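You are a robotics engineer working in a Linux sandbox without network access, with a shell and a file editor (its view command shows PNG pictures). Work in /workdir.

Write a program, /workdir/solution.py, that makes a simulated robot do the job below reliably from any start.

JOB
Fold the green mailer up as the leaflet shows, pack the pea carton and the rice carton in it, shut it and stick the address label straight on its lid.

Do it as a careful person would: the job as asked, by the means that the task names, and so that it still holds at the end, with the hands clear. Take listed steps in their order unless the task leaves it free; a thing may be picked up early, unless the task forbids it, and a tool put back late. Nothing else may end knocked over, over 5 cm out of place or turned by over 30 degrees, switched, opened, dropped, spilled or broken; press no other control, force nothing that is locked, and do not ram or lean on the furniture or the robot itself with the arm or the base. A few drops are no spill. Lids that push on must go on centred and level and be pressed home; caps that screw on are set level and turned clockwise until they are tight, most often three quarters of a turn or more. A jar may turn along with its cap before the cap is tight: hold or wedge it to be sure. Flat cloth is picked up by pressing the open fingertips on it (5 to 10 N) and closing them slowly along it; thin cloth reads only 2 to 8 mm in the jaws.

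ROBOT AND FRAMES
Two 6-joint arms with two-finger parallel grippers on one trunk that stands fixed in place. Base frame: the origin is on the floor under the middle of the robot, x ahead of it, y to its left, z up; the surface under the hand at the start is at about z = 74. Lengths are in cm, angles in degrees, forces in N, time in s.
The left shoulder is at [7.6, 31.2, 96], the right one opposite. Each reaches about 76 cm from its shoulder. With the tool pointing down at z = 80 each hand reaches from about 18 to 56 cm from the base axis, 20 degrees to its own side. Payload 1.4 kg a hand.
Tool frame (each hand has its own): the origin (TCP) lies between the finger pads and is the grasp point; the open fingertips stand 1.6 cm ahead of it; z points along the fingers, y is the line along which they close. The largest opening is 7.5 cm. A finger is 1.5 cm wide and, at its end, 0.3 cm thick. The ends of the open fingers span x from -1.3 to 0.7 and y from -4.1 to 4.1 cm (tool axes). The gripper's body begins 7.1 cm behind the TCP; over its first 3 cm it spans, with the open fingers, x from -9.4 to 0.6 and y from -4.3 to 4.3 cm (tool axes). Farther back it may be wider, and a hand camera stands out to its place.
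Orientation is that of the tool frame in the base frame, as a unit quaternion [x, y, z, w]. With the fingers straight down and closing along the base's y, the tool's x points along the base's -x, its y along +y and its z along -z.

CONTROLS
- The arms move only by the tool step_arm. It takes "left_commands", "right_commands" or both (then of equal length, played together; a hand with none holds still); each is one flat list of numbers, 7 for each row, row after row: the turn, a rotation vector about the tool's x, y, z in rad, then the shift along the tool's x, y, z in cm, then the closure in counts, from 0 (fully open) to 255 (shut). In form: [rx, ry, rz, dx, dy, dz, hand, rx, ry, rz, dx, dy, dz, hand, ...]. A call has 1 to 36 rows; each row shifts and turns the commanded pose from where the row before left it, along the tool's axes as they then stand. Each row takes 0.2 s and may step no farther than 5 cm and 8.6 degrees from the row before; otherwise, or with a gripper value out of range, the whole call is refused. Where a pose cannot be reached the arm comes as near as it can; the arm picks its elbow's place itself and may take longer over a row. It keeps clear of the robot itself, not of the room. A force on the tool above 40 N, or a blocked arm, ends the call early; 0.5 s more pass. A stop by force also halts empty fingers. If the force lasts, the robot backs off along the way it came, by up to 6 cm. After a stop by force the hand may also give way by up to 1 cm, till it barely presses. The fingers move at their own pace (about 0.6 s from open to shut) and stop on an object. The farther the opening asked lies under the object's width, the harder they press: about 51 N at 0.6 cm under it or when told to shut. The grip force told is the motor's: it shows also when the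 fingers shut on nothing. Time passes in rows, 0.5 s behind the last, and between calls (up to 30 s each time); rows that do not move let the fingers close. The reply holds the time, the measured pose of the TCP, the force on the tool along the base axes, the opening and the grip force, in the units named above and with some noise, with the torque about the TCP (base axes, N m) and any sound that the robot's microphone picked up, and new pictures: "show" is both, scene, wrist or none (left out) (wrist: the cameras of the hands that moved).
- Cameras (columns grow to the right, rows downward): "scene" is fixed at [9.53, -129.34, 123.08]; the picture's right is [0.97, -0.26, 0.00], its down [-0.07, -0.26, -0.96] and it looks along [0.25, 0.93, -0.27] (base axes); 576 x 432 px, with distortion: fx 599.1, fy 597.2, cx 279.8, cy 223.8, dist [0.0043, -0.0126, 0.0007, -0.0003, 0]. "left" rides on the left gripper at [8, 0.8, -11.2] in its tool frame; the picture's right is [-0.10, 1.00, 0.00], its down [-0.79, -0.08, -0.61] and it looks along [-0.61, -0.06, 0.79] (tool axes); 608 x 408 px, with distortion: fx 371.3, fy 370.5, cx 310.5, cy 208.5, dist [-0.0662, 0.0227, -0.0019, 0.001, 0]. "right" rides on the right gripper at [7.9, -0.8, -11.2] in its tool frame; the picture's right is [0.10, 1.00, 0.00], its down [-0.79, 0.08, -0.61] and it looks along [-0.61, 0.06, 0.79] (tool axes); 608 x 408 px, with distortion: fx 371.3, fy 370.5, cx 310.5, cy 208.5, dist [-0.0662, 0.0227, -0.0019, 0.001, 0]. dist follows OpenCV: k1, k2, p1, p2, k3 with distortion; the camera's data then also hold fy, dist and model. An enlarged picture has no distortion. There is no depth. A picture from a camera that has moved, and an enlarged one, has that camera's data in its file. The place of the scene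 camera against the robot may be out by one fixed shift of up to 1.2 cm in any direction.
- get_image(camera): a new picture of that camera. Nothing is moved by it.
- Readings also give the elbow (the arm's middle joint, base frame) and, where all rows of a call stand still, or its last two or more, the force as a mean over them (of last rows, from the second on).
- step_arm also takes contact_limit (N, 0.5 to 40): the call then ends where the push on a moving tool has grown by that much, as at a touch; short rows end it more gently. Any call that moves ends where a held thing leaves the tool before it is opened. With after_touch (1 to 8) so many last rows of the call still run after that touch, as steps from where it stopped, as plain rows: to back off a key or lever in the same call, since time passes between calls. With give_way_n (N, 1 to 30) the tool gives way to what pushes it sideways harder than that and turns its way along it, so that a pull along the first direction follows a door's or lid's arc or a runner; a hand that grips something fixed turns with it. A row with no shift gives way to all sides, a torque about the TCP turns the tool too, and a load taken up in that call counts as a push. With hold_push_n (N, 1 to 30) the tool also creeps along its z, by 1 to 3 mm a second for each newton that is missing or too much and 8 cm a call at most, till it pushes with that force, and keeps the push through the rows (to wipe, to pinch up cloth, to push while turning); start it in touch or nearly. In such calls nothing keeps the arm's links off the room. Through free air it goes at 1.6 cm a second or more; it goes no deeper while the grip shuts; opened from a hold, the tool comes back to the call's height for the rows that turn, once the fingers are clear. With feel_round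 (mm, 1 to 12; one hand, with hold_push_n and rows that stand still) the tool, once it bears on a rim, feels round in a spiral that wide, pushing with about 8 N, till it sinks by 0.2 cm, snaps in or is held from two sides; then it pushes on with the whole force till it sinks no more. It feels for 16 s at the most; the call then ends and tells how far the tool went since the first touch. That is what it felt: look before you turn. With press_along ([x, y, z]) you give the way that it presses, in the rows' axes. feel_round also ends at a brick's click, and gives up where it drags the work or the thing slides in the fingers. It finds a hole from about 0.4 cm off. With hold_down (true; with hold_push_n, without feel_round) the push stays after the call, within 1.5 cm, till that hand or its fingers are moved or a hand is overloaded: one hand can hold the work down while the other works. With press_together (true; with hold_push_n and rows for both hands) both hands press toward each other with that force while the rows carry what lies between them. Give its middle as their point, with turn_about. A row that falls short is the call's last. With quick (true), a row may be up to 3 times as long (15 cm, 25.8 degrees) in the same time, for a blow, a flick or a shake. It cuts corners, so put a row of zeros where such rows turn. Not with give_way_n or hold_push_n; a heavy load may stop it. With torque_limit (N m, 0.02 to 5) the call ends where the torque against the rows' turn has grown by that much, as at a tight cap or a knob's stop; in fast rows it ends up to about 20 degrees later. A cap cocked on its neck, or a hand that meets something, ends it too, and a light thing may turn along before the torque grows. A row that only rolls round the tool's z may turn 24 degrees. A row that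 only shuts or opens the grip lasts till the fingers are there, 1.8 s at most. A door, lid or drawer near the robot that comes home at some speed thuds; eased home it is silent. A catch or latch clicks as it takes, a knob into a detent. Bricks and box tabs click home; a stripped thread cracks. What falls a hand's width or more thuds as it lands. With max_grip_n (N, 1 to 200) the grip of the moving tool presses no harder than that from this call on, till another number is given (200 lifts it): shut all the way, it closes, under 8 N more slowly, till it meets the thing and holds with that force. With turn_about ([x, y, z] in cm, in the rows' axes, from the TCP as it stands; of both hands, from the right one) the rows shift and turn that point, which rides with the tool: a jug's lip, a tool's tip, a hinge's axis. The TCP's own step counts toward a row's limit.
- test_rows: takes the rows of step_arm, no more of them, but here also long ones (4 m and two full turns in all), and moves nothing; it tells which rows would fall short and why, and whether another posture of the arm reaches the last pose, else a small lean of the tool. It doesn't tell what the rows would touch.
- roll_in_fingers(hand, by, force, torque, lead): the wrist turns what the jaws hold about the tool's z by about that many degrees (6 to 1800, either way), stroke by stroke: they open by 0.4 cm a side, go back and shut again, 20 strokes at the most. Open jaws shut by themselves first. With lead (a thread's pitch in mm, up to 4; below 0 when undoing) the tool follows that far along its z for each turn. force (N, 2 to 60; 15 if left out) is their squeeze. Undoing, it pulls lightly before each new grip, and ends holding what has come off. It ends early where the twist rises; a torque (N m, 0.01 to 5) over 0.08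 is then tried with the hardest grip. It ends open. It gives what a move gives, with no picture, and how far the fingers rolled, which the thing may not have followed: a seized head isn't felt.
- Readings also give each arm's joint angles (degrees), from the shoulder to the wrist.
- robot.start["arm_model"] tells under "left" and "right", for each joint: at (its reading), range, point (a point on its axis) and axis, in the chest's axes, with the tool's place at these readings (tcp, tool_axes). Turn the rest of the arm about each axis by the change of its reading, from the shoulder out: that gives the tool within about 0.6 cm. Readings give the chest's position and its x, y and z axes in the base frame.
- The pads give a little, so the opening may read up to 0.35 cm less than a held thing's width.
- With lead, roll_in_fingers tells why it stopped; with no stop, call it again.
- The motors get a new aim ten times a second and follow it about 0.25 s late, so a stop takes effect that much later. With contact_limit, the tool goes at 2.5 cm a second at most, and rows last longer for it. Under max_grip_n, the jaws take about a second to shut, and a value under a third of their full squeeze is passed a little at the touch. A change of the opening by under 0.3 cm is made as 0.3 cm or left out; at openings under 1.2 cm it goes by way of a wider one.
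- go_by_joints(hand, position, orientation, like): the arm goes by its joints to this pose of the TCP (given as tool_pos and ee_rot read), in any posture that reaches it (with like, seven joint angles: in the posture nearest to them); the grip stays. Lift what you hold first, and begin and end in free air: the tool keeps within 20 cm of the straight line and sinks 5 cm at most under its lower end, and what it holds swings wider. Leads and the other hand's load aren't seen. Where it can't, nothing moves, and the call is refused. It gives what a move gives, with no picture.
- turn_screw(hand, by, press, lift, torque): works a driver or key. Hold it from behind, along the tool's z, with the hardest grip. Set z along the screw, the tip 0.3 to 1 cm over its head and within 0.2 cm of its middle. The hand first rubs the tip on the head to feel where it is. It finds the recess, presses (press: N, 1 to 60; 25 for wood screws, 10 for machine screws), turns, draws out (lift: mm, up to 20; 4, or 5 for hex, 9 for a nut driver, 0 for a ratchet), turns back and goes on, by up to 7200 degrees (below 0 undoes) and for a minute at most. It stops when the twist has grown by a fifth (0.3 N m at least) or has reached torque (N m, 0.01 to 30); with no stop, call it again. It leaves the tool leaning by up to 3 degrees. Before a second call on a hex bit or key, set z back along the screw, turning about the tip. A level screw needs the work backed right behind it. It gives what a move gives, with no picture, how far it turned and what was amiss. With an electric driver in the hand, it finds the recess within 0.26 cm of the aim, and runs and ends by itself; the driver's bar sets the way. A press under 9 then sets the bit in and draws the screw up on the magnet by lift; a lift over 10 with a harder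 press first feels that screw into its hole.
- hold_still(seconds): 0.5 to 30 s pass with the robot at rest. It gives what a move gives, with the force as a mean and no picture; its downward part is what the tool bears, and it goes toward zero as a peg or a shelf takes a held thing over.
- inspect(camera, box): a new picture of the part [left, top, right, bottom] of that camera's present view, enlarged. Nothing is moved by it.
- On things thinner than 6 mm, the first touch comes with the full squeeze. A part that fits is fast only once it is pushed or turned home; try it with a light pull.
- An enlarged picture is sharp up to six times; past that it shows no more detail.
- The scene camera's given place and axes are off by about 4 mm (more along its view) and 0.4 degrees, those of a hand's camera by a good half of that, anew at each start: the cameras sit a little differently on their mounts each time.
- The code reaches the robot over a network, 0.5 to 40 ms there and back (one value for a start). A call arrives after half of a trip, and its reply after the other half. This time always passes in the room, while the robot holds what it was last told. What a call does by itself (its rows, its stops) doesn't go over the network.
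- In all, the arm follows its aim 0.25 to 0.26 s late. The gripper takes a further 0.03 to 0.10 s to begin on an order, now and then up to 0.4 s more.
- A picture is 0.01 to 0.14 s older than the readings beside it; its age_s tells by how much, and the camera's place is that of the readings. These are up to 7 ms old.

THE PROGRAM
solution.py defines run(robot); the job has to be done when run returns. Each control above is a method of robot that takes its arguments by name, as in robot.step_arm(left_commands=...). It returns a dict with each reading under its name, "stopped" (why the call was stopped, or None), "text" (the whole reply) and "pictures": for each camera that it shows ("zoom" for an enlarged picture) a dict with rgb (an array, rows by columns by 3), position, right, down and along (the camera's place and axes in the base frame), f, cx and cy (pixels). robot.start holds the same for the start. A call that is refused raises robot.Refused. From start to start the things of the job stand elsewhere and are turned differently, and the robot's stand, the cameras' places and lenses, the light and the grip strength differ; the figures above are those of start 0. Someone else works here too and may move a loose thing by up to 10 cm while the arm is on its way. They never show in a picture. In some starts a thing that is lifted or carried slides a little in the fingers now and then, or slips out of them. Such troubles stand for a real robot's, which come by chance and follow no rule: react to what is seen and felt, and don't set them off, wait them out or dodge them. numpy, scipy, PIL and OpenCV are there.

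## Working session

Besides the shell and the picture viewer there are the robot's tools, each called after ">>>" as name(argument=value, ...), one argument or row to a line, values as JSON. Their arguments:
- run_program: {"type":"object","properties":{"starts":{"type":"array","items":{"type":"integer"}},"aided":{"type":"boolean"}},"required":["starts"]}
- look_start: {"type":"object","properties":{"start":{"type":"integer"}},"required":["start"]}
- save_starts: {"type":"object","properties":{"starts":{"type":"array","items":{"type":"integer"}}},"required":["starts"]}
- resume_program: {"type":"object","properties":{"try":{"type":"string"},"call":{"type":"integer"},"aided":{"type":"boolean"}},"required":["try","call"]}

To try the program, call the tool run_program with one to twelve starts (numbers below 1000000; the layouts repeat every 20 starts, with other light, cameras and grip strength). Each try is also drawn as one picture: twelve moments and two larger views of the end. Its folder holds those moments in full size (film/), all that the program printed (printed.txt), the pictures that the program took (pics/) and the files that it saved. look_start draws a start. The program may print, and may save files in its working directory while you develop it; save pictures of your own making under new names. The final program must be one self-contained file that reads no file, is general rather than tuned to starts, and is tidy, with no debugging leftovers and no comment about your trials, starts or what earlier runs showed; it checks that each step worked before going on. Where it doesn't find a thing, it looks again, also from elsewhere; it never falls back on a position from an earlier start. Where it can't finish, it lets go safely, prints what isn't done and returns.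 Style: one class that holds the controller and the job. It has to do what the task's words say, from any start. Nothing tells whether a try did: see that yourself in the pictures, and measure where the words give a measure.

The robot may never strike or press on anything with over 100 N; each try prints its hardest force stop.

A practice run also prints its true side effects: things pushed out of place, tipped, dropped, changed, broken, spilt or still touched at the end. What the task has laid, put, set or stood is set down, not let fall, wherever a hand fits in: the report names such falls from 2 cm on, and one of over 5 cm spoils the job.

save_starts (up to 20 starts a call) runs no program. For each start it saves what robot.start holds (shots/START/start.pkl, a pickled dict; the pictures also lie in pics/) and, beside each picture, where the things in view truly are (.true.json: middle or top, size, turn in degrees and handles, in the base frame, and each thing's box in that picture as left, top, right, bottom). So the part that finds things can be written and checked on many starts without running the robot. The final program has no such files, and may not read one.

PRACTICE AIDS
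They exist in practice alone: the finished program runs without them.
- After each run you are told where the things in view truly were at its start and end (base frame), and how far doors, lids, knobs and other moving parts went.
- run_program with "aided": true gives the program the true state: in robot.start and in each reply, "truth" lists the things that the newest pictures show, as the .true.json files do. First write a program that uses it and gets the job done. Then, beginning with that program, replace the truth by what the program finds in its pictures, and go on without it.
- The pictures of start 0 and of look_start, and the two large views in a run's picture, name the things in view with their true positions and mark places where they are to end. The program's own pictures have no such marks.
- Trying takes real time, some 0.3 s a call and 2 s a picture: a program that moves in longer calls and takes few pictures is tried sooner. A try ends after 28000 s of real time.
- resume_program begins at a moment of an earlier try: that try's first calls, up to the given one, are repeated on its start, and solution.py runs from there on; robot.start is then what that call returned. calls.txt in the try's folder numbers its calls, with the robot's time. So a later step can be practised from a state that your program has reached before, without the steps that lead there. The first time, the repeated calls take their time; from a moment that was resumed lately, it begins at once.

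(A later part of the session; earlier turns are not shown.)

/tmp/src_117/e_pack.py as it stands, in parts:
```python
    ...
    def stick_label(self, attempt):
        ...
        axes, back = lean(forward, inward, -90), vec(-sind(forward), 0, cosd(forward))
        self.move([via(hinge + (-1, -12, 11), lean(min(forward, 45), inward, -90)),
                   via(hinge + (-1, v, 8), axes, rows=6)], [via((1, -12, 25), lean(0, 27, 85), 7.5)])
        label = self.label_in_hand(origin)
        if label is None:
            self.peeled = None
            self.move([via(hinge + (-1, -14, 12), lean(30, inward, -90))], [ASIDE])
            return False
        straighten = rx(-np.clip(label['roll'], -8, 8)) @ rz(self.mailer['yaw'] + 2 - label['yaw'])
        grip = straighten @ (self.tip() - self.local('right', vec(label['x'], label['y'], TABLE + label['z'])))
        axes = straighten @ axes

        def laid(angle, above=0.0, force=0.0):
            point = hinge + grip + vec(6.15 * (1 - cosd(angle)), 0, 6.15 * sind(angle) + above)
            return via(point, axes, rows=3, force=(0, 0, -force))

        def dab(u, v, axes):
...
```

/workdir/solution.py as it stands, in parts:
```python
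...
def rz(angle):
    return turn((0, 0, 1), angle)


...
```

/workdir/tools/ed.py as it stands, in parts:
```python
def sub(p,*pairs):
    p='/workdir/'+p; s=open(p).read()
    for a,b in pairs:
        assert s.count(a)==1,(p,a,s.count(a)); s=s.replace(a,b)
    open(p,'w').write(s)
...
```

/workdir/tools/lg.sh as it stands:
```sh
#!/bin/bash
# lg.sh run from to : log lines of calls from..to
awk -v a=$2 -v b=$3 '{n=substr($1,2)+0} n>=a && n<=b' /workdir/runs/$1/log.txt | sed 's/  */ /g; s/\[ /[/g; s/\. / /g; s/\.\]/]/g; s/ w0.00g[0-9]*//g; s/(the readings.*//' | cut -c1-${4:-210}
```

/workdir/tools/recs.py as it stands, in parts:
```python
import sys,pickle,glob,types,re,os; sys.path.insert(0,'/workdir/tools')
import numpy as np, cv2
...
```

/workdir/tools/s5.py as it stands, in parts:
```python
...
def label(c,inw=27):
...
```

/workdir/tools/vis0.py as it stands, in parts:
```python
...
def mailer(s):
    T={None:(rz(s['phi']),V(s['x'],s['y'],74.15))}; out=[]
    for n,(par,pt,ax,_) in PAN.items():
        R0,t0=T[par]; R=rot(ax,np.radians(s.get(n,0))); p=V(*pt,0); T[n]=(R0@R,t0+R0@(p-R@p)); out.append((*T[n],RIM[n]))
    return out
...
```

```bash
cd /workdir; tools/lg.sh 117_start177 222 252 200; echo ------; tools/lg.sh 117_start169 232 262 200
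```

```text
[222] DONE pack p fw=89? bw=90? lbe=90 lfe=90 lw=90 lt=88 li=91 rbe=90? rfe=90 rw=90 rt=90 ri=89 rG=-5 | 40.6 -4.1 1
[222] STEP 9 pack r 0 t 506.7 real 1183
[223] pack L[-3.2 -25.8 19.1] d[-0.2 0.2 0.1] F[3 1 1] w7.50g0 a0 R[-3.9 -25.2 17 ] d[0.1 -0.2 -0 ] F[2 1 0] w7.31g0 a0 
[224] look_down_at L[-0.1 -9.2 22 ] d[-0.1 -0.2 0.2] F[0 -4 -1] w7.50g0 a0 
[225] THING rice err [-0.14 0.43 -0.02] -0.4 true [48.9, 26.3, 76.3] -88.0 0 {}
[226] pick_carton L[-1.4 0 7.3] d[0.1 0 0.3] F[-1 -3 1] w7.50g0 a0 
[227] THING rice err [-0 -0.36 -0.08] -0.1 true [48.9, 26.3, 76.3] -88.0 0 {}
[228] pick_carton L[-0.8 -0 2.2] d[0.2 -0 0.2] F[1 0 1] w7.50g0 a0 
[229] pick_carton L[-0.8 0.1 1.9] d[0.2 0.1 -0.1] F[-2 0 1] w5.38g24 a0 
[230] STOP stopped in row 5 (left hand): the held thing left the tool; the commanded pose is now the measured one
[230] pick_carton L[-1.7 0.1 10.4] d[0 0 0] F[1 6 -1] w2.66g0 a0 stopped in row 5 (left hand): the held thing left the tool; the commanded pose is now the measured one 
[230] RAISED stopped in row 5 (left hand): the held thing left the tool; the commanded pose is now the measured one
[232] retreat L[-3.7 -0.1 18.1] d[-0.1 -0.1 -0.1] F[1 5 -2] w4.17g0 a0 R[56 -13.9 21.6] d[-0.1 0.2 0.2] F[-1 4 1] w7.31g0 a0 
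[233] park.both L[-3 -18.9 19 ] d[0 0.1 0 ] F[5 2 2] w7.48g0 a1 R[-2.9 -19 19.1] d[0.1 0 0.1] F[-6 -2 -2] w7.31g0 a0 
[236] park.both L[-2.9 -18.8 19.1] d[0.1 0.2 0.1] F[-5 -3 -2] w7.48g0 a0 R[-2.9 -19 18.9] d[0.1 -0 -0.1] F[3 1 2] w7.31g0 a0 
[239] LOOK True err 0.18 -0.04 0.4 b=0 || true fw=89? bw=90? lbe=90 lfe=90 lw=90 lt=88 li=91 rbe=90? rfe=90 rw=90 rt=90 ri=89 rG=-5 | 40.6 -4.1 1
[239] FAILED pack r fw=89? bw=90? lbe=90 lfe=90 lw=90 lt=88 li=91 rbe=90? rfe=90 rw=90 rt=90 ri=89 rG=-5 | 40.6 -4.1 1
[239] STEP 9 pack r 1 t 529.7 real 1217
[242] pack L[-2.9 -25.9 19 ] d[0.1 0.1 -0 ] F[3 1 0] w7.48g0 a0 R[-4 -24.9 17.1] d[0 0.1 0.1] F[4 0 1] w7.31g0 a0 
[243] look_down_at L[0 -9 21.9] d[0 0 0.1] F[0 -3 -1] w7.48g0 a0 
[244] THING rice err [-0.08 0.4 -0.01] 0.2 true [48.6, 26.3, 76.3] -88.0 0 {}
[245] pick_carton L[-1.6 -0.1 6.9] d[-0.1 -0.1 -0.1] F[-1 -1 2] w7.48g0 a0 
[246] THING rice err [-0.02 -0.34 -0.09] 0.3 true [48.6, 26.3, 76.3] -88.0 0 {}
[247] pick_carton L[-1 -0.1 2.1] d[0 -0.1 0.1] F[-1 2 2] w7.48g0 a0 
[248] pick_carton L[-0.9 0 1.9] d[0.1 0 -0.1] F[-1 1 2] w5.38g24 a0 
[249] pick_carton L[-2 0.2 10.2] d[0 0.2 -0.3] F[1 0 -3] w5.38g25 a1 >> rice[48.4, 27.2, 84.5]-88.0/1
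[250] pack L[-1.3 -3.9 10.6] d[-0.1 0 0.1] F[-4 -8 0] w5.38g24 a0 >> rice[40.1, 0.1, 83.9]1.0/1
------
[232] fold_side L[-2 -17.1 16.3] d[0.3 -0 -0.1] F[3 2 -2] a1 R[-0.5 -10.4 12.6] d[0.3 0.1 0 ] F[0 0 -2] w6.98g0 a0 
[233] park.both L[-2.8 -19 18.9] d[0.2 0 -0.1] F[-3 -2 -2] w7.50g0 a0 R[-2.9 -19 19.4] d[0.1 0 0.4] F[-4 -1 -2] w7.28g0 a0 
[236] LOOK True err 0.10 -0.15 -0.5 rw=89 rt=86 ri=96 b=0 || true fw=89? bw=90? lbe=90? lfe=90 lw=90 lt=85 li=94 rbe=90 rfe=90 rw=90 rt=89 ri=90 rG=-6 | 41.0 -7.1 1
[236] DONE fold_side r fw=89? bw=90? lbe=90? lfe=90 lw=90 lt=85 li=94 rbe=90 rfe=90 rw=90 rt=89 ri=90 rG=-6 | 41.0 -7.1 1
[236] STEP 8 pack p 0 t 532.5 real 1316
[237] pack L[-2.6 -25.9 18.9] d[0.4 0.1 -0.1] F[3 1 1] w7.50g0 a0 R[-3.8 -25.1 17.2] d[0.2 -0.1 0.2] F[1 0 1] w7.28g0 a0 
[238] look_down_at L[0.1 -4.3 21.8] d[0.1 0.2 -0 ] F[0 -1 -1] w7.50g0 a0 
[239] THING pea err [-0.39 0.2 0.01] -0.2 true [38.0, 37.3, 76.3] 162.0 0 {}
[240] pick_carton L[-1.5 -0 6.8] d[-0 -0 -0.2] F[0 -2 2] w7.50g0 a0 >> pea [35.1, 34.2, 76.3]166.0/0
[241] THING pea None [35.1, 34.2, 76.3]
[242] pick_carton L[-2.8 -0.2 15.1] d[0.2 -0.2 0.1] F[1 1 -2] w7.50g0 a0 
[243] pack L[-2.6 -0.3 16.6] d[0.2 -0.1 0 ] F[1 0 -3] w7.50g0 a0 
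[244] park.both L[-2.9 -18.9 19 ] d[0.1 0.1 0 ] F[-6 -3 -2] w7.50g0 a0 R[-2.8 -18.9 19.1] d[0.2 0.1 0.1] F[-3 -1 -1] w7.28g0 a0 
[247] LOOK True err 0.11 -0.08 -0.4 b=0 || true fw=89? bw=90? lbe=90 lfe=90 lw=90 lt=85 li=94 rbe=90? rfe=90 rw=90 rt=89 ri=90 rG=-6 | 41.0 -7.1 1
[249] FAILED pack p fw=89? bw=90? lbe=90 lfe=90 lw=90 lt=85 li=94 rbe=90? rfe=90 rw=90 rt=89 ri=90 rG=-6 | 41.0 -7.1 1
[249] STEP 8 pack p 1 t 546.8 real 1343
[252] pack L[-2.7 -25.9 18.9] d[0.3 0.1 -0.1] F[3 2 0] w7.50g0 a0 R[-3.8 -25 17.2] d[0.2 0 0.2] F[-1 2 0] w7.28g0 a0 
[253] look_down_at L[0.1 -4.3 21.6] d[0.1 0.2 -0.2] F[-1 -3 -1] w7.50g0 a0 
[254] THING pea err [-0.43 0.19 0.01] -0.3 true [35.1, 34.2, 76.3] 166.0 0 {}
[255] pick_carton L[-1.5 0.2 6.7] d[-0 0.2 -0.3] F[-1 0 2] w7.50g0 a1 
[256] THING pea err [-0.33 -0.02 -0.01] -0.3 true [35.1, 34.2, 76.3] 166.0 0 {}
[257] pick_carton L[1.4 0.1 4 ] d[2.4 0.1 2 ] F[-5 0 21] w7.50g0 a6 >> rice[36.5, 26.3, 76.3]154.0/0
[258] pick_carton L[-1.1 0.2 1.7] d[-0.1 0.2 -0.3] F[-2 0 2] w5.38g23 a1 
[259] pick_carton L[-2.1 -0.1 10.3] d[-0.1 -0.1 -0.2] F[0 1 -6] w5.38g24 a1 >> pea [34.1, 34.4, 84.9]166.0/1
[260] pack L[-1.1 3.9 10.7] d[0.1 -0 0.2] F[-6 -10 -1] w5.38g24 a1 >> pea [41.2, -10.8, 83.9]-179.0/1
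```

```bash
cd /workdir; sed -n 1,135p src/e_pack.py
```

```text
    # ------------------------------------------------------------------ packing

    def carton_grip(self, carton):
        """Set the frame under a carton, facing the way that the left hand takes it best; give the hand's axes."""
        choices = []
        for yaw in (carton['yaw'], carton['yaw'] + 180):
            self.set_frame(dict(carton, yaw=yaw), carton['z'] - CARTON[2] / 2)
            for roll in (0, 4, -4, 8, -8, 12, -12, 16, -16):
                axes = rx(roll) @ lean(30)
                misses = [self.shortfall('left', via(point, axes, tip=0)) for point in ((-1, 0, 2), (-2, 0, 10))]
                outward = max(0, carton['y'] - 12 * sind(yaw) - 52)
                choices.append((30 * misses[0][0] + 8 * misses[1][0] + abs(roll) + 2 * abs(misses[0][1][5]) + outward,
                                yaw, roll))
        _, yaw, roll = min(choices)
        self.set_frame(dict(carton, yaw=yaw), carton['z'] - CARTON[2] / 2)
        return rx(roll) @ lean(30)

    def pick_carton(self, kind):
        """Take a carton across its width and lift it; give its state as it lay, or None."""
        carton = self.find(kind)
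        axes = self.carton_grip(carton)
        self.move([via((-3, 0, 15), axes, 7.5, tip=0), via((-1.5, 0, 7), axes, 7.5, rows=4, tip=0)])
        seen = self.see_thing([self.view('left')], kind, carton)
        if not seen or np.hypot(seen['x'] - carton['x'], seen['y'] - carton['y']) > 2.5:
            self.move([via((-3, 0, 15), axes, 7.5, tip=0)])
            return None
        heading = np.degrees(np.arctan2(self.axes[1, 0], self.axes[0, 0]))
        self.set_frame(dict(seen, yaw=heading + (seen['yaw'] - heading + 90) % 180 - 90), seen['z'] - CARTON[2] / 2)
        self.move([via((-1, 0, 5.5), axes, 7.5, tip=0), via((-1, 0, 2), axes, 7.5, rows=4, tip=0)])
        self.move([via((-1, 0, 2), axes, rows=6, tip=0)], grip=25)
        if abs(self.width() - CARTON[1]) > 0.6:
            self.move([via((-1, 0, 2), axes, 7.5, rows=4, tip=0), via((-3, 0, 15), axes, 7.5, tip=0)], grip=200)
            return None
        self.carrying = kind
        self.move([via((-1, 0, 5), axes, rows=3, tip=0), via((-2, 0, 10.5), axes, tip=0)])
        return seen

    def carton_in_hand(self, kind):
        """How far along the fingers' plane the carried carton lies from where it was taken: shift and pitch."""
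        middle = self.origin + self.axes @ MIRROR @ (self.tip() + (1, 0, -0.6))
        guess = dict(x=middle[0], y=middle[1], z=middle[2] - TABLE, yaw=self.mailer['yaw'])
        state, doubt, agreeing = self.fit([self.view(camera) for camera in SLOT], kind, guess,
                                          dict(x=1, y=0.4, z=0.8, yaw=3, pitch=10, roll=5))
        if agreeing < 25 or doubt['pitch'] > 3 or doubt['x'] > 0.4:
            return np.zeros(3), 0.0
        shift = self.axes.T @ (vec(state['x'], state['y'], TABLE + state['z']) - middle)
        return np.clip(shift, -2, 2) * (1, 0, 1), np.clip(state['pitch'], -15, 15)

    def is_packed(self, kind):
        """Whether the carton's top shows inside the mailer."""
        patch = np.array([[(u, v, 3.1) for u in np.arange(-3, 3.1)] for v in np.arange(-8, 8.1, 0.5)])
        for hand in HANDS:
            view = self.view(hand)
            coloured = self.sample(self.colours(view, kind)[1], self.project(view, patch @ self.axes.T + self.origin))
            if (coloured > 0).sum() > 30:
                return True
        return False

    def pack(self, kind, v, attempt):
        self.use('left')
        self.loose = {}
        if attempt and self.is_packed(kind):
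            return True
        self.move([via((-3, -26, 19), lean(10, 0, 30), 7.5)], [ASIDE])
        if self.pick_carton(kind):
            self.set_frame(self.mailer)
            self.move([via((-2.5, -16, 11.5), lean(30), force=(0, 0, 1), tip=0),
                       via((-1.2, v, 10.5), lean(30), rows=3, force=(0, 0, 1), tip=0)])
            if abs(self.width() - CARTON[1]) < 0.6:
                shift, pitch = self.carton_in_hand(kind)
                axes, offset = lean(30 + pitch), ry(-pitch) @ (vec(-1, 0, 0.6) - shift)

                def over(u, z, width=0.0, rows=3, force=0.0):
                    return via(vec(u, v, z) + offset, axes, width, rows=rows, force=(0, 0, force), tip=0)

                self.move([over(0, 7.7, force=1), over(0, 2.6, rows=5, force=1), over(0.4, 1.7, force=-2),
                           over(0.4, 1.7, rows=2, force=-2)])
                self.carrying = None
                self.move([over(0.4, 1.8, 6.5, 4), over(-0.5, 8.5, 6.5)], grip=200)
        self.carrying = None
        self.move(self.rise(self.work, 17, width=7.5), grip=200)
        self.look()
        return self.is_packed(kind)

    # ------------------------------------------------------------------ shutting

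    @staticmethod
    def on_lid(opening, along, ahead, v):
        """A point so far along the lid and so far before its inside, with the lid open by an angle."""
        return vec(6.15 - along * cosd(opening) - ahead * sind(opening), v,
                   5.5 + along * sind(opening) - ahead * cosd(opening))

    def opening(self):
        """How far the lid is open. It stands upright unless it is plainly seen to lean forward."""
        return 90 - self.mailer.get('lid', 0) * (self.mailer.get('lid', 0) > 5)

    def use_nearer_hand(self):
        self.use('right' if self.mailer['y'] < -4 else 'left')

    def crease_wings(self, attempt):
        """Pinch both wings of the upright lid and turn them forward."""
        def wing(angle, width=0.0, back=0.0, rows=2, down=0.0):
            axes = rz(-angle) @ lean(0, 48, 90)
            point = self.on_lid(90, 7, 2 * sind(angle), -9.3 - 2 * cosd(angle)) - back * axes[:, 2]
            return via(point, axes, width, rows=rows, force=(0, 0, -down))

        wings = [hand + ' wing' for hand in HANDS]
        self.loose = {'lid': (-10, 20), **dict.fromkeys(wings, (0, 80))}
        start = max(0.0, min(self.mailer.get(name, 0) for name in wings))
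        self.both([wing(start, 5, 9), wing(start, 5, 4), wing(start, 5, rows=3), wing(start, rows=4), wing(start)])
        self.both([wing(angle, down=2) for angle in np.linspace(start, 70, 5)[1:]])
        for first, second in (HANDS, HANDS[::-1]):
            self.move(**{first: [wing(85, down=2), wing(102, down=2), wing(102, down=2, rows=10), wing(85), wing(68)],
                         second: [wing(68, down=2)]})
        self.both([wing(60), wing(60, 4, rows=3), wing(60, 4, 6)])
        self.look(**dict.fromkeys(wings, 54))
        return all(self.mailer[name] > 30 for name in wings)

    def hold_carton(self, work):
        """The other hand holds the packed box down by a carton while the working hand starts on its way."""
        self.move(work, [via((-5, -15, 16), HOLDING), via((-3, -6.2, 13), HOLDING)])
        self.press(self.other, (-2, -3.4, 3.1), HOLDING, 14, 5)

    def see_wings(self):
        """Measure the wings from straight ahead of the lid, where they show against the table."""
        ahead = via((-4, -2, 23), lean(25), 7.5)
        self.move([via((-5, -12, 23), lean(20, 0, 20), 7.5), ahead, dict(ahead, rows=3)], [ASIDE])
        creases = {'lid': (-20, 40), 'left wing': (40, 110), 'right wing': (40, 110)}
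        self.see_mailer([self.view(self.work)], creases, 3, 6)
        self.move([via((-5, -15, 21), lean(15, 5, 50), 7.5)])

    def fold_wing(self, hand, attempt):
        """Squeeze a wing nearly flat against the lid, so that it springs back to square."""
        self.use(hand)
        self.loose = {}
```

```bash
cd /workdir; python3 - <<'E'
import sys; sys.path.insert(0,'/workdir/tools')
from ed import sub
sub('src/e_pack.py',("rz(self.mailer['yaw'] + 2 - label['yaw'])","rz(self.mailer['yaw'] + 0.5 - label['yaw'])"))
E
cat tools/mk2.sh; tools/mk2.sh final; python3 -m pyflakes solution.py; wc solution.py; awk 'length>120' solution.py | wc -l; grep -n "print(\|open(\|pickle\|truth" solution.py; sed -n 451,480p src/e_pack.py; cat src/z_run.py; rm -rf /tmp/src_118; cp -r src /tmp/src_118; cp solution.py /tmp/final_118.py
```

```text
#!/bin/bash
# mk2.sh final | mk2.sh dev "<statements on j>" | mk2.sh exp file
cd /workdir
if [ $1 = final ]; then cat src/[a-e]_*.py src/z_run.py > solution.py
elif [ $1 = exp ]; then (cat src/[a-e]_*.py tools/devtail.py $2) > solution.py; else
(cat src/[a-e]_*.py tools/devtail.py; echo "def run(robot):"; echo "    j = Dev(robot)"; echo "    ${2:-pass}"; echo "    j.run(); j.log('END', j.reading['clock'])") > solution.py; fi
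python3 -m pyflakes solution.py 2>/dev/null || python3 -c "import ast;ast.parse(open('solution.py').read())"
  1832  12607 103940 solution.py
0
1786:            print('The label is stuck on, but not straight.')
1828:            print(f'Not finished: {undone} ({reason}); the steps after that are not done.')
                ('the lid wings are not creased', self.crease_wings, (), 3),
                ('the right lid wing is not folded', self.fold_wing, ('right',), 3),
                ('the left lid wing is not folded', self.fold_wing, ('left',), 3),
                ('the tuck flap is not folded', self.crease_flap, (), 3),
                ('the lid is not shut', self.shut_lid, (), 4),
                ('the label is not stuck on', self.stick_label, (), 4)]

    def succeeds(self, step, arguments, attempt):
        """Try a step once; after a stop, get clear and see where the mailer is."""
        try:
            return step(*arguments, attempt)
        except (RuntimeError, self.robot.Refused):
            self.retreat()
            self.look()
            return False

    def run(self):
        undone = 'the things of the job are not found'
        try:
            self.survey()
            for undone, step, arguments, tries in self.steps():
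                if not any(self.succeeds(step, arguments, attempt) for attempt in range(tries)):
                    raise RuntimeError('the step failed each time')
        except (RuntimeError, ValueError, self.robot.Refused) as reason:
            self.retreat()
            print(f'Not finished: {undone} ({reason}); the steps after that are not done.')


def run(robot):
    MailerJob(robot).run()
python3.13: No module named pyflakes
```

>>> run_program(
  starts=[200,201,202,203,204,205,206,207,208,209,210,211],
)

```text
start 200: the program ran to its end; ended at 812 s after 366 calls; force stops 0; side effects: none; picture: runs/118_start200/film.png
truly, at the start (base frame, cm): green mailer middle [42.0, -0.3, 74.1], turned -75.0 degrees; pea carton middle [38.1, 30.7, 76.3], turned -78.0 degrees; green mailer inside top [42.4, -0.1, 74.3], turned -75.0 degrees; rice carton middle [49.0, 32.4, 76.3], turned -85.0 degrees; address label middle [36.8, -44.4, 82.4], turned -67.0 degrees; green mailer front wall middle [33.5, -2.6, 74.1], turned to 0.0 degrees (shut 90.0, open 0.0); green mailer right front ear middle [36.9, -14.8, 74.1], turned to -0.0 degrees (shut 90.0, open 0.0); green mailer left front ear middle [30.3, 9.7, 74.1], turned to -0.0 degrees (shut 90.0, open 0.0); green mailer left wall top middle [37.8, 15.2, 74.1], turned to 0.0 degrees (shut 90.0, open 0.0); green mailer left inner wall middle [37.0, 18.0, 74.1], turned to 0.0 degrees (shut 90.0, open 0.0); green mailer left outer wall middle [38.6, 12.3, 74.1], turned to 0.0 degrees (shut 90.0, open 0.0); green mailer right outer wall middle [45.4, -12.8, 74.1], turned to 0.0 degrees (shut 90.0, open 0.0); green mailer right wall top middle [46.2, -15.7, 74.1], turned to 0.0 degrees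 (shut 90.0, open 0.0); green mailer right inner wall middle [46.9, -18.5, 74.1], turned to 0.0 degrees (shut 90.0, open 0.0); green mailer left back ear middle [47.0, 14.3, 74.1], turned to 0.0 degrees (shut 90.0, open 0.0); green mailer back wall middle [50.5, 2.1, 74.1], turned to -0.0 degrees (shut 90.0, open 0.0)
truly, at the end (base frame, cm): green mailer middle [39.3, -3.6, 74.1], turned -92.0 degrees; address label middle [40.2, -5.6, 79.5], turned -95.0 degrees; green mailer right wall top middle [38.8, -13.6, 79.5], turned to 87.8 degrees (shut 90.0, open 0.0); green mailer left wall top middle [39.7, 6.4, 79.5], turned to 85.6 degrees (shut 90.0, open 0.0); green mailer right outer wall middle [38.8, -14.0, 76.8], turned to 89.5 degrees (shut 90.0, open 0.0); green mailer right lid wing middle [38.8, -12.8, 77.3], turned to 91.8 degrees (shut 90.0, open 0.0); green mailer right inner wall middle [38.9, -13.3, 76.9], turned to 91.4 degrees (shut 90.0, open 0.0); green mailer left outer wall middle [39.7, 6.7, 76.8], turned to 89.5 degrees (shut 90.0, open 0.0); green mailer left lid wing middle [39.6, 5.5, 77.3], turned to 91.6 degrees (shut 90.0, open 0.0); green mailer left inner wall middle [39.7, 6.0, 76.9], turned to 93.6 degrees (shut 90.0, open 0.0); green mailer lid middle [39.4, -3.6, 79.2], turned to 91.3 degrees (shut 90.0, open 0.0); label feeder middle [40.2, -42.9, 78.6], turned -67.0 degrees; green mailer front wall middle [33.1, -3.4, 76.8], turned to 89.4 degrees (shut 90.0, open 0.0); green mailer tuck flap middle [33.4, -3.4, 76.7], turned to 88.2 degrees (shut 90.0, open 0.0); green mailer back wall middle [45.4, -3.9, 76.8], turned to 90.9 degrees (shut 90.0, open 0.0); parcel goods board middle [43.6, 31.5, 75.9], turned -81.0 degrees
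truly, parts that move: green mailer front wall turns from 90 (shut) to 0 (open) degrees: 0 at the start, 0 to 142.3 on the way, 89.4 at the end; green mailer right front ear turns from 90 (shut) to 0 (open) degrees: -0 at the start, -17.3 to 148.1 on the way, 89.5 at the end; green mailer left front ear turns from 90 (shut) to 0 (open) degrees: -0 at the start, -17.3 to 149.9 on the way, 89.5 at the end; green mailer left wall top turns from 90 (shut) to 0 (open) degrees: 0 at the start, -0.7 to 98.3 on the way, 85.6 at the end; green mailer left inner wall turns from 90 (shut) to 0 (open) degrees: 0 at the start, -1.5 to 111.7 on the way, 93.6 at the end; green mailer left outer wall turns from 90 (shut) to 0 (open) degrees: 0 at the start, 0 to 90.6 on the way, 89.5 at the end; green mailer right outer wall turns from 90 (shut) to 0 (open) degrees: 0 at the start, 0 to 90.5 on the way, 89.5 at the end; green mailer right wall top turns from 90 (shut) to 0 (open) degrees: 0 at the start, -0.2 to 99.4 on the way, 87.8 at the end

start 201: the program ran to its end; ended at 776 s after 354 calls; force stops 0; side effects: none; picture: runs/118_start201/film.png
truly, at the start (base frame, cm): green mailer middle [41.4, -4.9, 74.1], turned -72.0 degrees; pea carton middle [39.9, 32.5, 76.3], turned -87.0 degrees; green mailer inside top [41.7, -4.8, 74.3], turned -72.0 degrees; rice carton middle [50.9, 32.5, 76.3], turned -94.0 degrees; address label middle [38.3, -44.3, 82.4], turned -71.0 degrees; green mailer left inner wall middle [35.7, 13.2, 74.1], turned to 0.0 degrees (shut 90.0, open 0.0); green mailer left wall top middle [36.5, 10.4, 74.1], turned to 0.0 degrees (shut 90.0, open 0.0); green mailer left front ear middle [29.3, 4.6, 74.1], turned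 to -0.0 degrees (shut 90.0, open 0.0); green mailer left outer wall middle [37.4, 7.5, 74.1], turned to 0.0 degrees (shut 90.0, open 0.0); green mailer left back ear middle [45.8, 9.9, 74.1], turned to 0.0 degrees (shut 90.0, open 0.0); green mailer front wall middle [33.0, -7.5, 74.1], turned to 0.0 degrees (shut 90.0, open 0.0); green mailer right front ear middle [36.9, -19.6, 74.1], turned to -0.0 degrees (shut 90.0, open 0.0); green mailer right outer wall middle [45.3, -17.3, 74.1], turned to 0.0 degrees (shut 90.0, open 0.0); green mailer left lid wing middle [54.8, 11.1, 74.1], turned to 0.0 degrees (shut 90.0, open 0.0); green mailer right wall top middle [46.2, -20.1, 74.1], turned to 0.0 degrees (shut 90.0, open 0.0); green mailer back wall middle [49.8, -2.2, 74.1], turned to -0.0 degrees (shut 90.0, open 0.0)
truly, at the end (base frame, cm): green mailer middle [43.7, -3.4, 74.1], turned -90.0 degrees; address label middle [44.5, -5.7, 79.4], turned -89.0 degrees; green mailer right wall top middle [43.6, -13.4, 79.5], turned to 87.1 degrees (shut 90.0, open 0.0); green mailer left wall top middle [43.7, 6.6, 79.5], turned to 89.1 degrees (shut 90.0, open 0.0); green mailer left outer wall middle [43.7, 7.0, 76.8], turned to 89.5 degrees (shut 90.0, open 0.0); green mailer right outer wall middle [43.6, -13.7, 76.8], turned to 89.5 degrees (shut 90.0, open 0.0); green mailer left lid wing middle [43.6, 5.8, 77.3], turned to 91.1 degrees (shut 90.0, open 0.0); green mailer right lid wing middle [43.6, -12.5, 77.3], turned to 90.9 degrees (shut 90.0, open 0.0); green mailer left inner wall middle [43.7, 6.3, 76.9], turned to 90.2 degrees (shut 90.0, open 0.0); green mailer right inner wall middle [43.6, -13.0, 76.9], turned to 92.2 degrees (shut 90.0, open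 0.0); green mailer lid middle [43.7, -3.4, 79.2], turned to 91.2 degrees (shut 90.0, open 0.0); label feeder middle [41.8, -43.1, 78.6], turned -71.0 degrees; green mailer front wall middle [37.5, -3.4, 76.8], turned to 89.4 degrees (shut 90.0, open 0.0); green mailer tuck flap middle [37.8, -3.4, 76.7], turned to 88.3 degrees (shut 90.0, open 0.0); parcel goods board middle [45.4, 32.5, 75.9], turned -90.0 degrees; green mailer back wall middle [49.8, -3.4, 76.8], turned to 91.0 degrees (shut 90.0, open 0.0)
truly, parts that move: green mailer left inner wall turns from 90 (shut) to 0 (open) degrees: 0 at the start, -1.9 to 109.7 on the way, 90.2 at the end; green mailer left wall top turns from 90 (shut) to 0 (open) degrees: 0 at the start, -0.2 to 98.9 on the way, 89.1 at the end; green mailer left front ear turns from 90 (shut) to 0 (open) degrees: -0 at the start, -17.2 to 147 on the way, 89.5 at the end; green mailer left outer wall turns from 90 (shut) to 0 (open) degrees: 0 at the start, 0 to 90.5 on the way, 89.5 at the end; green mailer left back ear turns from 90 (shut) to 0 (open) degrees: 0 at the start, -40.3 to 148.8 on the way, 89.5 at the end; green mailer front wall turns from 90 (shut) to 0 (open) degrees: 0 at the start, 0 to 142.3 on the way, 89.4 at the end; green mailer right front ear turns from 90 (shut) to 0 (open) degrees: -0 at the start, -17.2 to 146.2 on the way, 89.5 at the end; green mailer right outer wall turns from 90 (shut) to 0 (open) degrees: 0 at the start, 0 to 90.5 on the way, 89.5 at the end

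start 202: the program ran to its end; ended at 848 s after 399 calls; force stops 0; side effects: none; picture: runs/118_start202/film.png
truly, at the start (base frame, cm): green mailer middle [48.4, -8.8, 74.1], turned -129.0 degrees; pea carton middle [51.5, 21.0, 76.3], turned -82.0 degrees; green mailer inside top [48.7, -9.1, 74.3], turned -129.0 degrees; rice carton middle [62.4, 22.0, 76.3], turned -89.0 degrees; address label middle [46.7, -54.3, 82.4], turned -76.0 degrees; green mailer right inner wall middle [36.4, -23.5, 74.1], turned to 0.0 degrees (shut 90.0, open 0.0); green mailer right wall top middle [38.2, -21.2, 74.1], turned to 0.0 degrees (shut 90.0, open 0.0); green mailer right outer wall middle [40.1, -18.9, 74.1], turned to 0.0 degrees (shut 90.0, open 0.0); green mailer right front ear middle [33.6, -13.2, 74.1], turned to -0.0 degrees (shut 90.0, open 0.0); green mailer right back ear middle [47.0, -24.2, 74.1], turned to 0.0 degrees (shut 90.0, open 0.0); green mailer front wall middle [41.6, -3.3, 74.1], turned to 0.0 degrees (shut 90.0, open 0.0); green mailer back wall middle [55.2, -14.4, 74.1], turned to -0.0 degrees (shut 90.0, open 0.0); green mailer right lid wing middle [55.0, -28.6, 74.1], turned to 0.0 degrees (shut 90.0, open 0.0); green mailer lid middle [61.9, -19.9, 74.1], turned to 0.0 degrees (shut 90.0, open 0.0); green mailer left front ear middle [49.7, 6.5, 74.1], turned to -0.0 degrees (shut 90.0, open 0.0); green mailer left outer wall middle [56.6, 1.2, 74.1], turned to 0.0 degrees (shut 90.0, open 0.0)
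truly, at the end (base frame, cm): green mailer middle [43.6, -6.5, 74.1], turned -88.0 degrees; address label middle [44.7, -8.5, 79.5], turned -88.0 degrees; green mailer left wall top middle [43.3, 3.5, 79.5], turned to 88.9 degrees (shut 90.0, open 0.0); green mailer right wall top middle [43.8, -16.6, 79.5], turned to 90.4 degrees (shut 90.0, open 0.0); green mailer left outer wall middle [43.3, 3.8, 76.8], turned to 89.5 degrees (shut 90.0, open 0.0); green mailer right outer wall middle [43.8, -16.9, 76.8], turned to 89.5 degrees (shut 90.0, open 0.0); green mailer right lid wing middle [43.7, -15.7, 77.3], turned to 90.2 degrees (shut 90.0, open 0.0); green mailer left lid wing middle [43.3, 2.6, 77.3], turned to 91.8 degrees (shut 90.0, open 0.0); green mailer left inner wall middle [43.3, 3.1, 76.9], turned to 90.3 degrees (shut 90.0, open 0.0); green mailer right inner wall middle [43.8, -16.2, 76.8], turned to 88.8 degrees (shut 90.0, open 0.0); green mailer lid middle [43.6, -6.5, 79.2], turned to 91.1 degrees (shut 90.0, open 0.0); green mailer front wall middle [37.4, -6.7, 76.8], turned to 89.3 degrees (shut 90.0, open 0.0); green mailer tuck flap middle [37.7, -6.7, 76.7], turned to 88.4 degrees (shut 90.0, open 0.0); green mailer back wall middle [49.7, -6.4, 76.8], turned to 91.1 degrees (shut 90.0, open 0.0); parcel goods board middle [56.9, 21.8, 75.9], turned -86.0 degrees; label feeder middle [50.3, -53.4, 78.6], turned -76.0 degrees
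truly, parts that move: green mailer right inner wall turns from 90 (shut) to 0 (open) degrees: 0 at the start, -0.2 to 110.4 on the way, 88.8 at the end; green mailer right wall top turns from 90 (shut) to 0 (open) degrees: 0 at the start, -0.2 to 99.3 on the way, 90.4 at the end; green mailer right outer wall turns from 90 (shut) to 0 (open) degrees: 0 at the start, 0 to 90.5 on the way, 89.5 at the end; green mailer right front ear turns from 90 (shut) to 0 (open) degrees: -0 at the start, -21.6 to 145.7 on the way, 89.5 at the end; green mailer right back ear turns from 90 (shut) to 0 (open) degrees: 0 at the start, -68.9 to 145.5 on the way, 89.5 at the end; green mailer front wall turns from 90 (shut) to 0 (open) degrees: 0 at the start, 0 to 143.9 on the way, 89.3 at the end; green mailer back wall turns from 90 (shut) to 0 (open) degrees: -0 at the start, -0 to 159.2 on the way, 91.1 at the end; green mailer right lid wing turns from 90 (shut) to 0 (open) degrees: 0 at the start, -1 to 160.8 on the way, 90.2 at the end

start 203: the program ran to its end; ended at 777 s after 364 calls; force stops 0; side effects: none; picture: runs/118_start203/film.png
truly, at the start (base frame, cm): green mailer middle [42.6, -6.6, 74.1], turned -88.0 degrees; pea carton middle [46.2, 39.7, 76.3], turned -172.0 degrees; green mailer inside top [43.0, -6.6, 74.3], turned -88.0 degrees; rice carton middle [47.1, 28.8, 76.3], turned -179.0 degrees; address label middle [44.4, -45.4, 82.4], turned -83.0 degrees; green mailer left front ear middle [33.4, 5.7, 74.1], turned to -0.0 degrees (shut 90.0, open 0.0); green mailer left inner wall middle [41.8, 12.3, 74.1], turned to 0.0 degrees (shut 90.0, open 0.0); green mailer left wall top middle [41.9, 9.3, 74.1], turned to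 0.0 degrees (shut 90.0, open 0.0); green mailer left outer wall middle [42.1, 6.3, 74.1], turned to 0.0 degrees (shut 90.0, open 0.0); label feeder middle [48.1, -45.0, 78.6], turned -83.0 degrees; green mailer left back ear middle [50.7, 6.4, 74.1], turned to 0.0 degrees (shut 90.0, open 0.0); green mailer front wall middle [33.8, -7.0, 74.1], turned to 0.0 degrees (shut 90.0, open 0.0); parcel goods board middle [46.7, 34.3, 75.9], turned -175.0 degrees; green mailer right inner wall middle [43.3, -25.6, 74.1], turned to 0.0 degrees (shut 90.0, open 0.0); parcel label board middle [52.9, -44.4, 75.9], turned -83.0 degrees; green mailer right front ear middle [34.4, -19.7, 74.1], turned to -0.0 degrees (shut 90.0, open 0.0)
truly, at the end (base frame, cm): address label middle [41.7, -5.9, 79.4], turned -91.0 degrees; green mailer right wall top middle [40.7, -14.1, 79.5], turned to 88.3 degrees (shut 90.0, open 0.0); green mailer left wall top middle [41.6, 6.0, 79.5], turned to 88.4 degrees (shut 90.0, open 0.0); green mailer left outer wall middle [41.7, 6.3, 76.8], turned to 89.5 degrees (shut 90.0, open 0.0); green mailer right outer wall middle [40.6, -14.4, 76.8], turned to 89.5 degrees (shut 90.0, open 0.0); green mailer left lid wing middle [41.5, 5.1, 77.3], turned to 91.1 degrees (shut 90.0, open 0.0); green mailer right lid wing middle [40.6, -13.2, 77.3], turned to 91.3 degrees (shut 90.0, open 0.0); green mailer left inner wall middle [41.6, 5.6, 76.9], turned to 90.8 degrees (shut 90.0, open 0.0); green mailer right inner wall middle [40.7, -13.7, 76.9], turned to 91.0 degrees (shut 90.0, open 0.0); green mailer lid middle [41.2, -4.1, 79.2], turned to 91.1 degrees (shut 90.0, open 0.0); green mailer front wall middle [35.0, -3.8, 76.8], turned to 89.3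 degrees (shut 90.0, open 0.0); green mailer tuck flap middle [35.3, -3.8, 76.7], turned to 88.5 degrees (shut 90.0, open 0.0); green mailer back wall middle [47.2, -4.4, 76.8], turned to 91.1 degrees (shut 90.0, open 0.0); parcel goods board middle [46.7, 34.3, 75.9], turned -175.0 degrees; label feeder middle [48.1, -45.0, 78.6], turned -83.0 degrees; parcel label board middle [52.9, -44.4, 75.9], turned -83.0 degrees
truly, parts that move: green mailer left front ear turns from 90 (shut) to 0 (open) degrees: -0 at the start, -25 to 150.4 on the way, 89.5 at the end; green mailer left inner wall turns from 90 (shut) to 0 (open) degrees: 0 at the start, -2.2 to 109.5 on the way, 90.8 at the end; green mailer left wall top turns from 90 (shut) to 0 (open) degrees: 0 at the start, -0.3 to 99 on the way, 88.4 at the end; green mailer left outer wall turns from 90 (shut) to 0 (open) degrees: 0 at the start, 0 to 90.5 on the way, 89.5 at the end; green mailer left back ear turns from 90 (shut) to 0 (open) degrees: 0 at the start, -44.4 to 147.1 on the way, 89.5 at the end; green mailer front wall turns from 90 (shut) to 0 (open) degrees: 0 at the start, 0 to 145.1 on the way, 89.3 at the end; green mailer right inner wall turns from 90 (shut) to 0 (open) degrees: 0 at the start, -2.2 to 111.3 on the way, 91 at the end; green mailer right front ear turns from 90 (shut) to 0 (open) degrees: -0 at the start, -25 to 149 on the way, 89.5 at the end

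start 204: the program ran to its end; ended at 847 s after 384 calls; force stops 0; side effects: none; picture: runs/118_start204/film.png
truly, at the start (base frame, cm): green mailer middle [38.8, -15.7, 74.1], turned -68.0 degrees; pea carton middle [46.8, 37.7, 76.3], turned 165.0 degrees; green mailer inside top [39.2, -15.6, 74.3], turned -68.0 degrees; rice carton middle [43.4, 27.3, 76.3], turned 158.0 degrees; address label middle [36.8, -47.6, 82.4], turned -98.0 degrees; green mailer left inner wall middle [31.7, 1.8, 74.1], turned to 0.0 degrees (shut 90.0, open 0.0); green mailer left wall top middle [32.8, -0.9, 74.1], turned to 0.0 degrees (shut 90.0, open 0.0); green mailer front wall middle [30.7, -19.0, 74.1], turned to 0.0 degrees (shut 90.0, open 0.0); green mailer left outer wall middle [34.0, -3.7, 74.1], turned to 0.0 degrees (shut 90.0, open 0.0); green mailer left back ear middle [42.1, -0.7, 74.1], turned to 0.0 degrees (shut 90.0, open 0.0); green mailer left front ear middle [26.0, -7.2, 74.1], turned to -0.0 degrees (shut 90.0, open 0.0); green mailer right front ear middle [35.6, -30.7, 74.1], turned to -0.0 degrees (shut 90.0, open 0.0); green mailer left lid wing middle [51.0, 1.2, 74.1], turned to 0.0 degrees (shut 90.0, open 0.0); green mailer right outer wall middle [43.7, -27.8, 74.1], turned to 0.0 degrees (shut 90.0, open 0.0); green mailer back wall middle [47.0, -12.4, 74.1], turned to -0.0 degrees (shut 90.0, open 0.0); parcel goods board middle [45.1, 32.5, 75.9], turned 162.0 degrees
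truly, at the end (base frame, cm): green mailer middle [40.8, -5.3, 74.1], turned -91.0 degrees; address label middle [41.6, -7.3, 79.5], turned -92.0 degrees; green mailer right wall top middle [40.7, -15.3, 79.5], turned to 90.0 degrees (shut 90.0, open 0.0); green mailer left wall top middle [40.9, 4.7, 79.5], turned to 89.9 degrees (shut 90.0, open 0.0); green mailer right outer wall middle [40.7, -15.7, 76.8], turned to 89.5 degrees (shut 90.0, open 0.0); green mailer right lid wing middle [40.7, -14.5, 77.3], turned to 91.4 degrees (shut 90.0, open 0.0); green mailer right inner wall middle [40.7, -14.9, 76.8], turned to 89.3 degrees (shut 90.0, open 0.0); green mailer left outer wall middle [40.9, 5.0, 76.8], turned to 89.5 degrees (shut 90.0, open 0.0); green mailer left lid wing middle [40.8, 3.9, 77.3], turned to 89.9 degrees (shut 90.0, open 0.0); green mailer left inner wall middle [40.9, 4.3, 76.8], turned to 89.4 degrees (shut 90.0, open 0.0); green mailer lid middle [40.9, -5.3, 79.2], turned to 91.2 degrees (shut 90.0, open 0.0); green mailer front wall middle [34.6, -5.2, 76.8], turned to 89.4 degrees (shut 90.0, open 0.0); green mailer tuck flap middle [34.9, -5.3, 76.7], turned to 88.3 degrees (shut 90.0, open 0.0); parcel goods board middle [45.1, 32.5, 75.9], turned 162.0 degrees; green mailer back wall middle [46.9, -5.4, 76.8], turned to 91.0 degrees (shut 90.0, open 0.0); label feeder middle [40.5, -48.2, 78.6], turned -98.0 degrees
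truly, parts that move: green mailer left inner wall turns from 90 (shut) to 0 (open) degrees: 0 at the start, -0.3 to 105 on the way, 89.4 at the end; green mailer left wall top turns from 90 (shut) to 0 (open) degrees: 0 at the start, -0.4 to 98.3 on the way, 89.9 at the end; green mailer front wall turns from 90 (shut) to 0 (open) degrees: 0 at the start, 0 to 142.9 on the way, 89.4 at the end; green mailer left outer wall turns from 90 (shut) to 0 (open) degrees: 0 at the start, 0 to 91.3 on the way, 89.5 at the end; green mailer left back ear turns from 90 (shut) to 0 (open) degrees: 0 at the start, -54.5 to 148.9 on the way, 89.5 at the end; green mailer left front ear turns from 90 (shut) to 0 (open) degrees: -0 at the start, -18.8 to 143 on the way, 89.5 at the end; green mailer right front ear turns from 90 (shut) to 0 (open) degrees: -0 at the start, -18.8 to 146.7 on the way, 89.5 at the end; green mailer left lid wing turns from 90 (shut) to 0 (open) degrees: 0 at the start, -11.4 to 159.8 on the way, 89.9 at the end

start 205: the program ran to its end; ended at 835 s after 390 calls; force stops 1, the hardest at 40 N; side effects: none; picture: runs/118_start205/film.png
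truly, at the start (base frame, cm): green mailer middle [43.8, 0.2, 74.1], turned -121.0 degrees; pea carton middle [38.6, 35.6, 76.3], turned -95.0 degrees; green mailer inside top [44.2, 0.0, 74.3], turned -121.0 degrees; rice carton middle [49.5, 34.0, 76.3], turned -102.0 degrees; address label middle [40.6, -31.2, 82.4], turned -94.0 degrees; label feeder middle [44.3, -31.5, 78.6], turned -94.0 degrees; parcel label board middle [49.2, -31.8, 75.9], turned -94.0 degrees; parcel goods board middle [44.1, 34.8, 75.9], turned -98.0 degrees; green mailer right inner wall middle [34.0, -16.0, 74.1], turned to 0.0 degrees (shut 90.0, open 0.0); green mailer right wall top middle [35.6, -13.5, 74.1], turned to 0.0 degrees (shut 90.0, open 0.0); green mailer right back ear middle [44.7, -15.2, 74.1], turned to 0.0 degrees (shut 90.0, open 0.0); green mailer right outer wall middle [37.1, -10.9, 74.1], turned to 0.0 degrees (shut 90.0, open 0.0); green mailer right lid wing middle [53.2, -18.5, 74.1], turned to 0.0 degrees (shut 90.0, open 0.0); green mailer right front ear middle [29.8, -6.2, 74.1], turned to -0.0 degrees (shut 90.0, open 0.0)
truly, at the end (base frame, cm): green mailer middle [41.7, 0.3, 74.1], turned -90.0 degrees; address label middle [42.6, -1.7, 79.4], turned -88.0 degrees; green mailer left wall top middle [41.8, 10.4, 79.5], turned to 89.1 degrees (shut 90.0, open 0.0); green mailer right wall top middle [41.6, -9.7, 79.5], turned to 87.8 degrees (shut 90.0, open 0.0); green mailer left outer wall middle [41.8, 10.7, 76.8], turned to 89.5 degrees (shut 90.0, open 0.0); green mailer right outer wall middle [41.6, -10.0, 76.8], turned to 89.5 degrees (shut 90.0, open 0.0); green mailer left lid wing middle [41.7, 9.5, 77.3], turned to 92.6 degrees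 (shut 90.0, open 0.0); green mailer left inner wall middle [41.8, 10.0, 76.9], turned to 90.1 degrees (shut 90.0, open 0.0); green mailer right lid wing middle [41.6, -8.8, 77.3], turned to 92.6 degrees (shut 90.0, open 0.0); green mailer right inner wall middle [41.6, -9.3, 76.9], turned to 91.4 degrees (shut 90.0, open 0.0); label feeder middle [44.3, -31.5, 78.6], turned -93.0 degrees; green mailer lid middle [41.8, 0.3, 79.2], turned to 91.3 degrees (shut 90.0, open 0.0); green mailer front wall middle [35.5, 0.4, 76.8], turned to 89.4 degrees (shut 90.0, open 0.0); green mailer tuck flap middle [35.8, 0.4, 76.7], turned to 88.2 degrees (shut 90.0, open 0.0); parcel goods board middle [44.1, 34.8, 75.9], turned -98.0 degrees; parcel label board middle [49.2, -31.8, 75.9], turned -94.0 degrees
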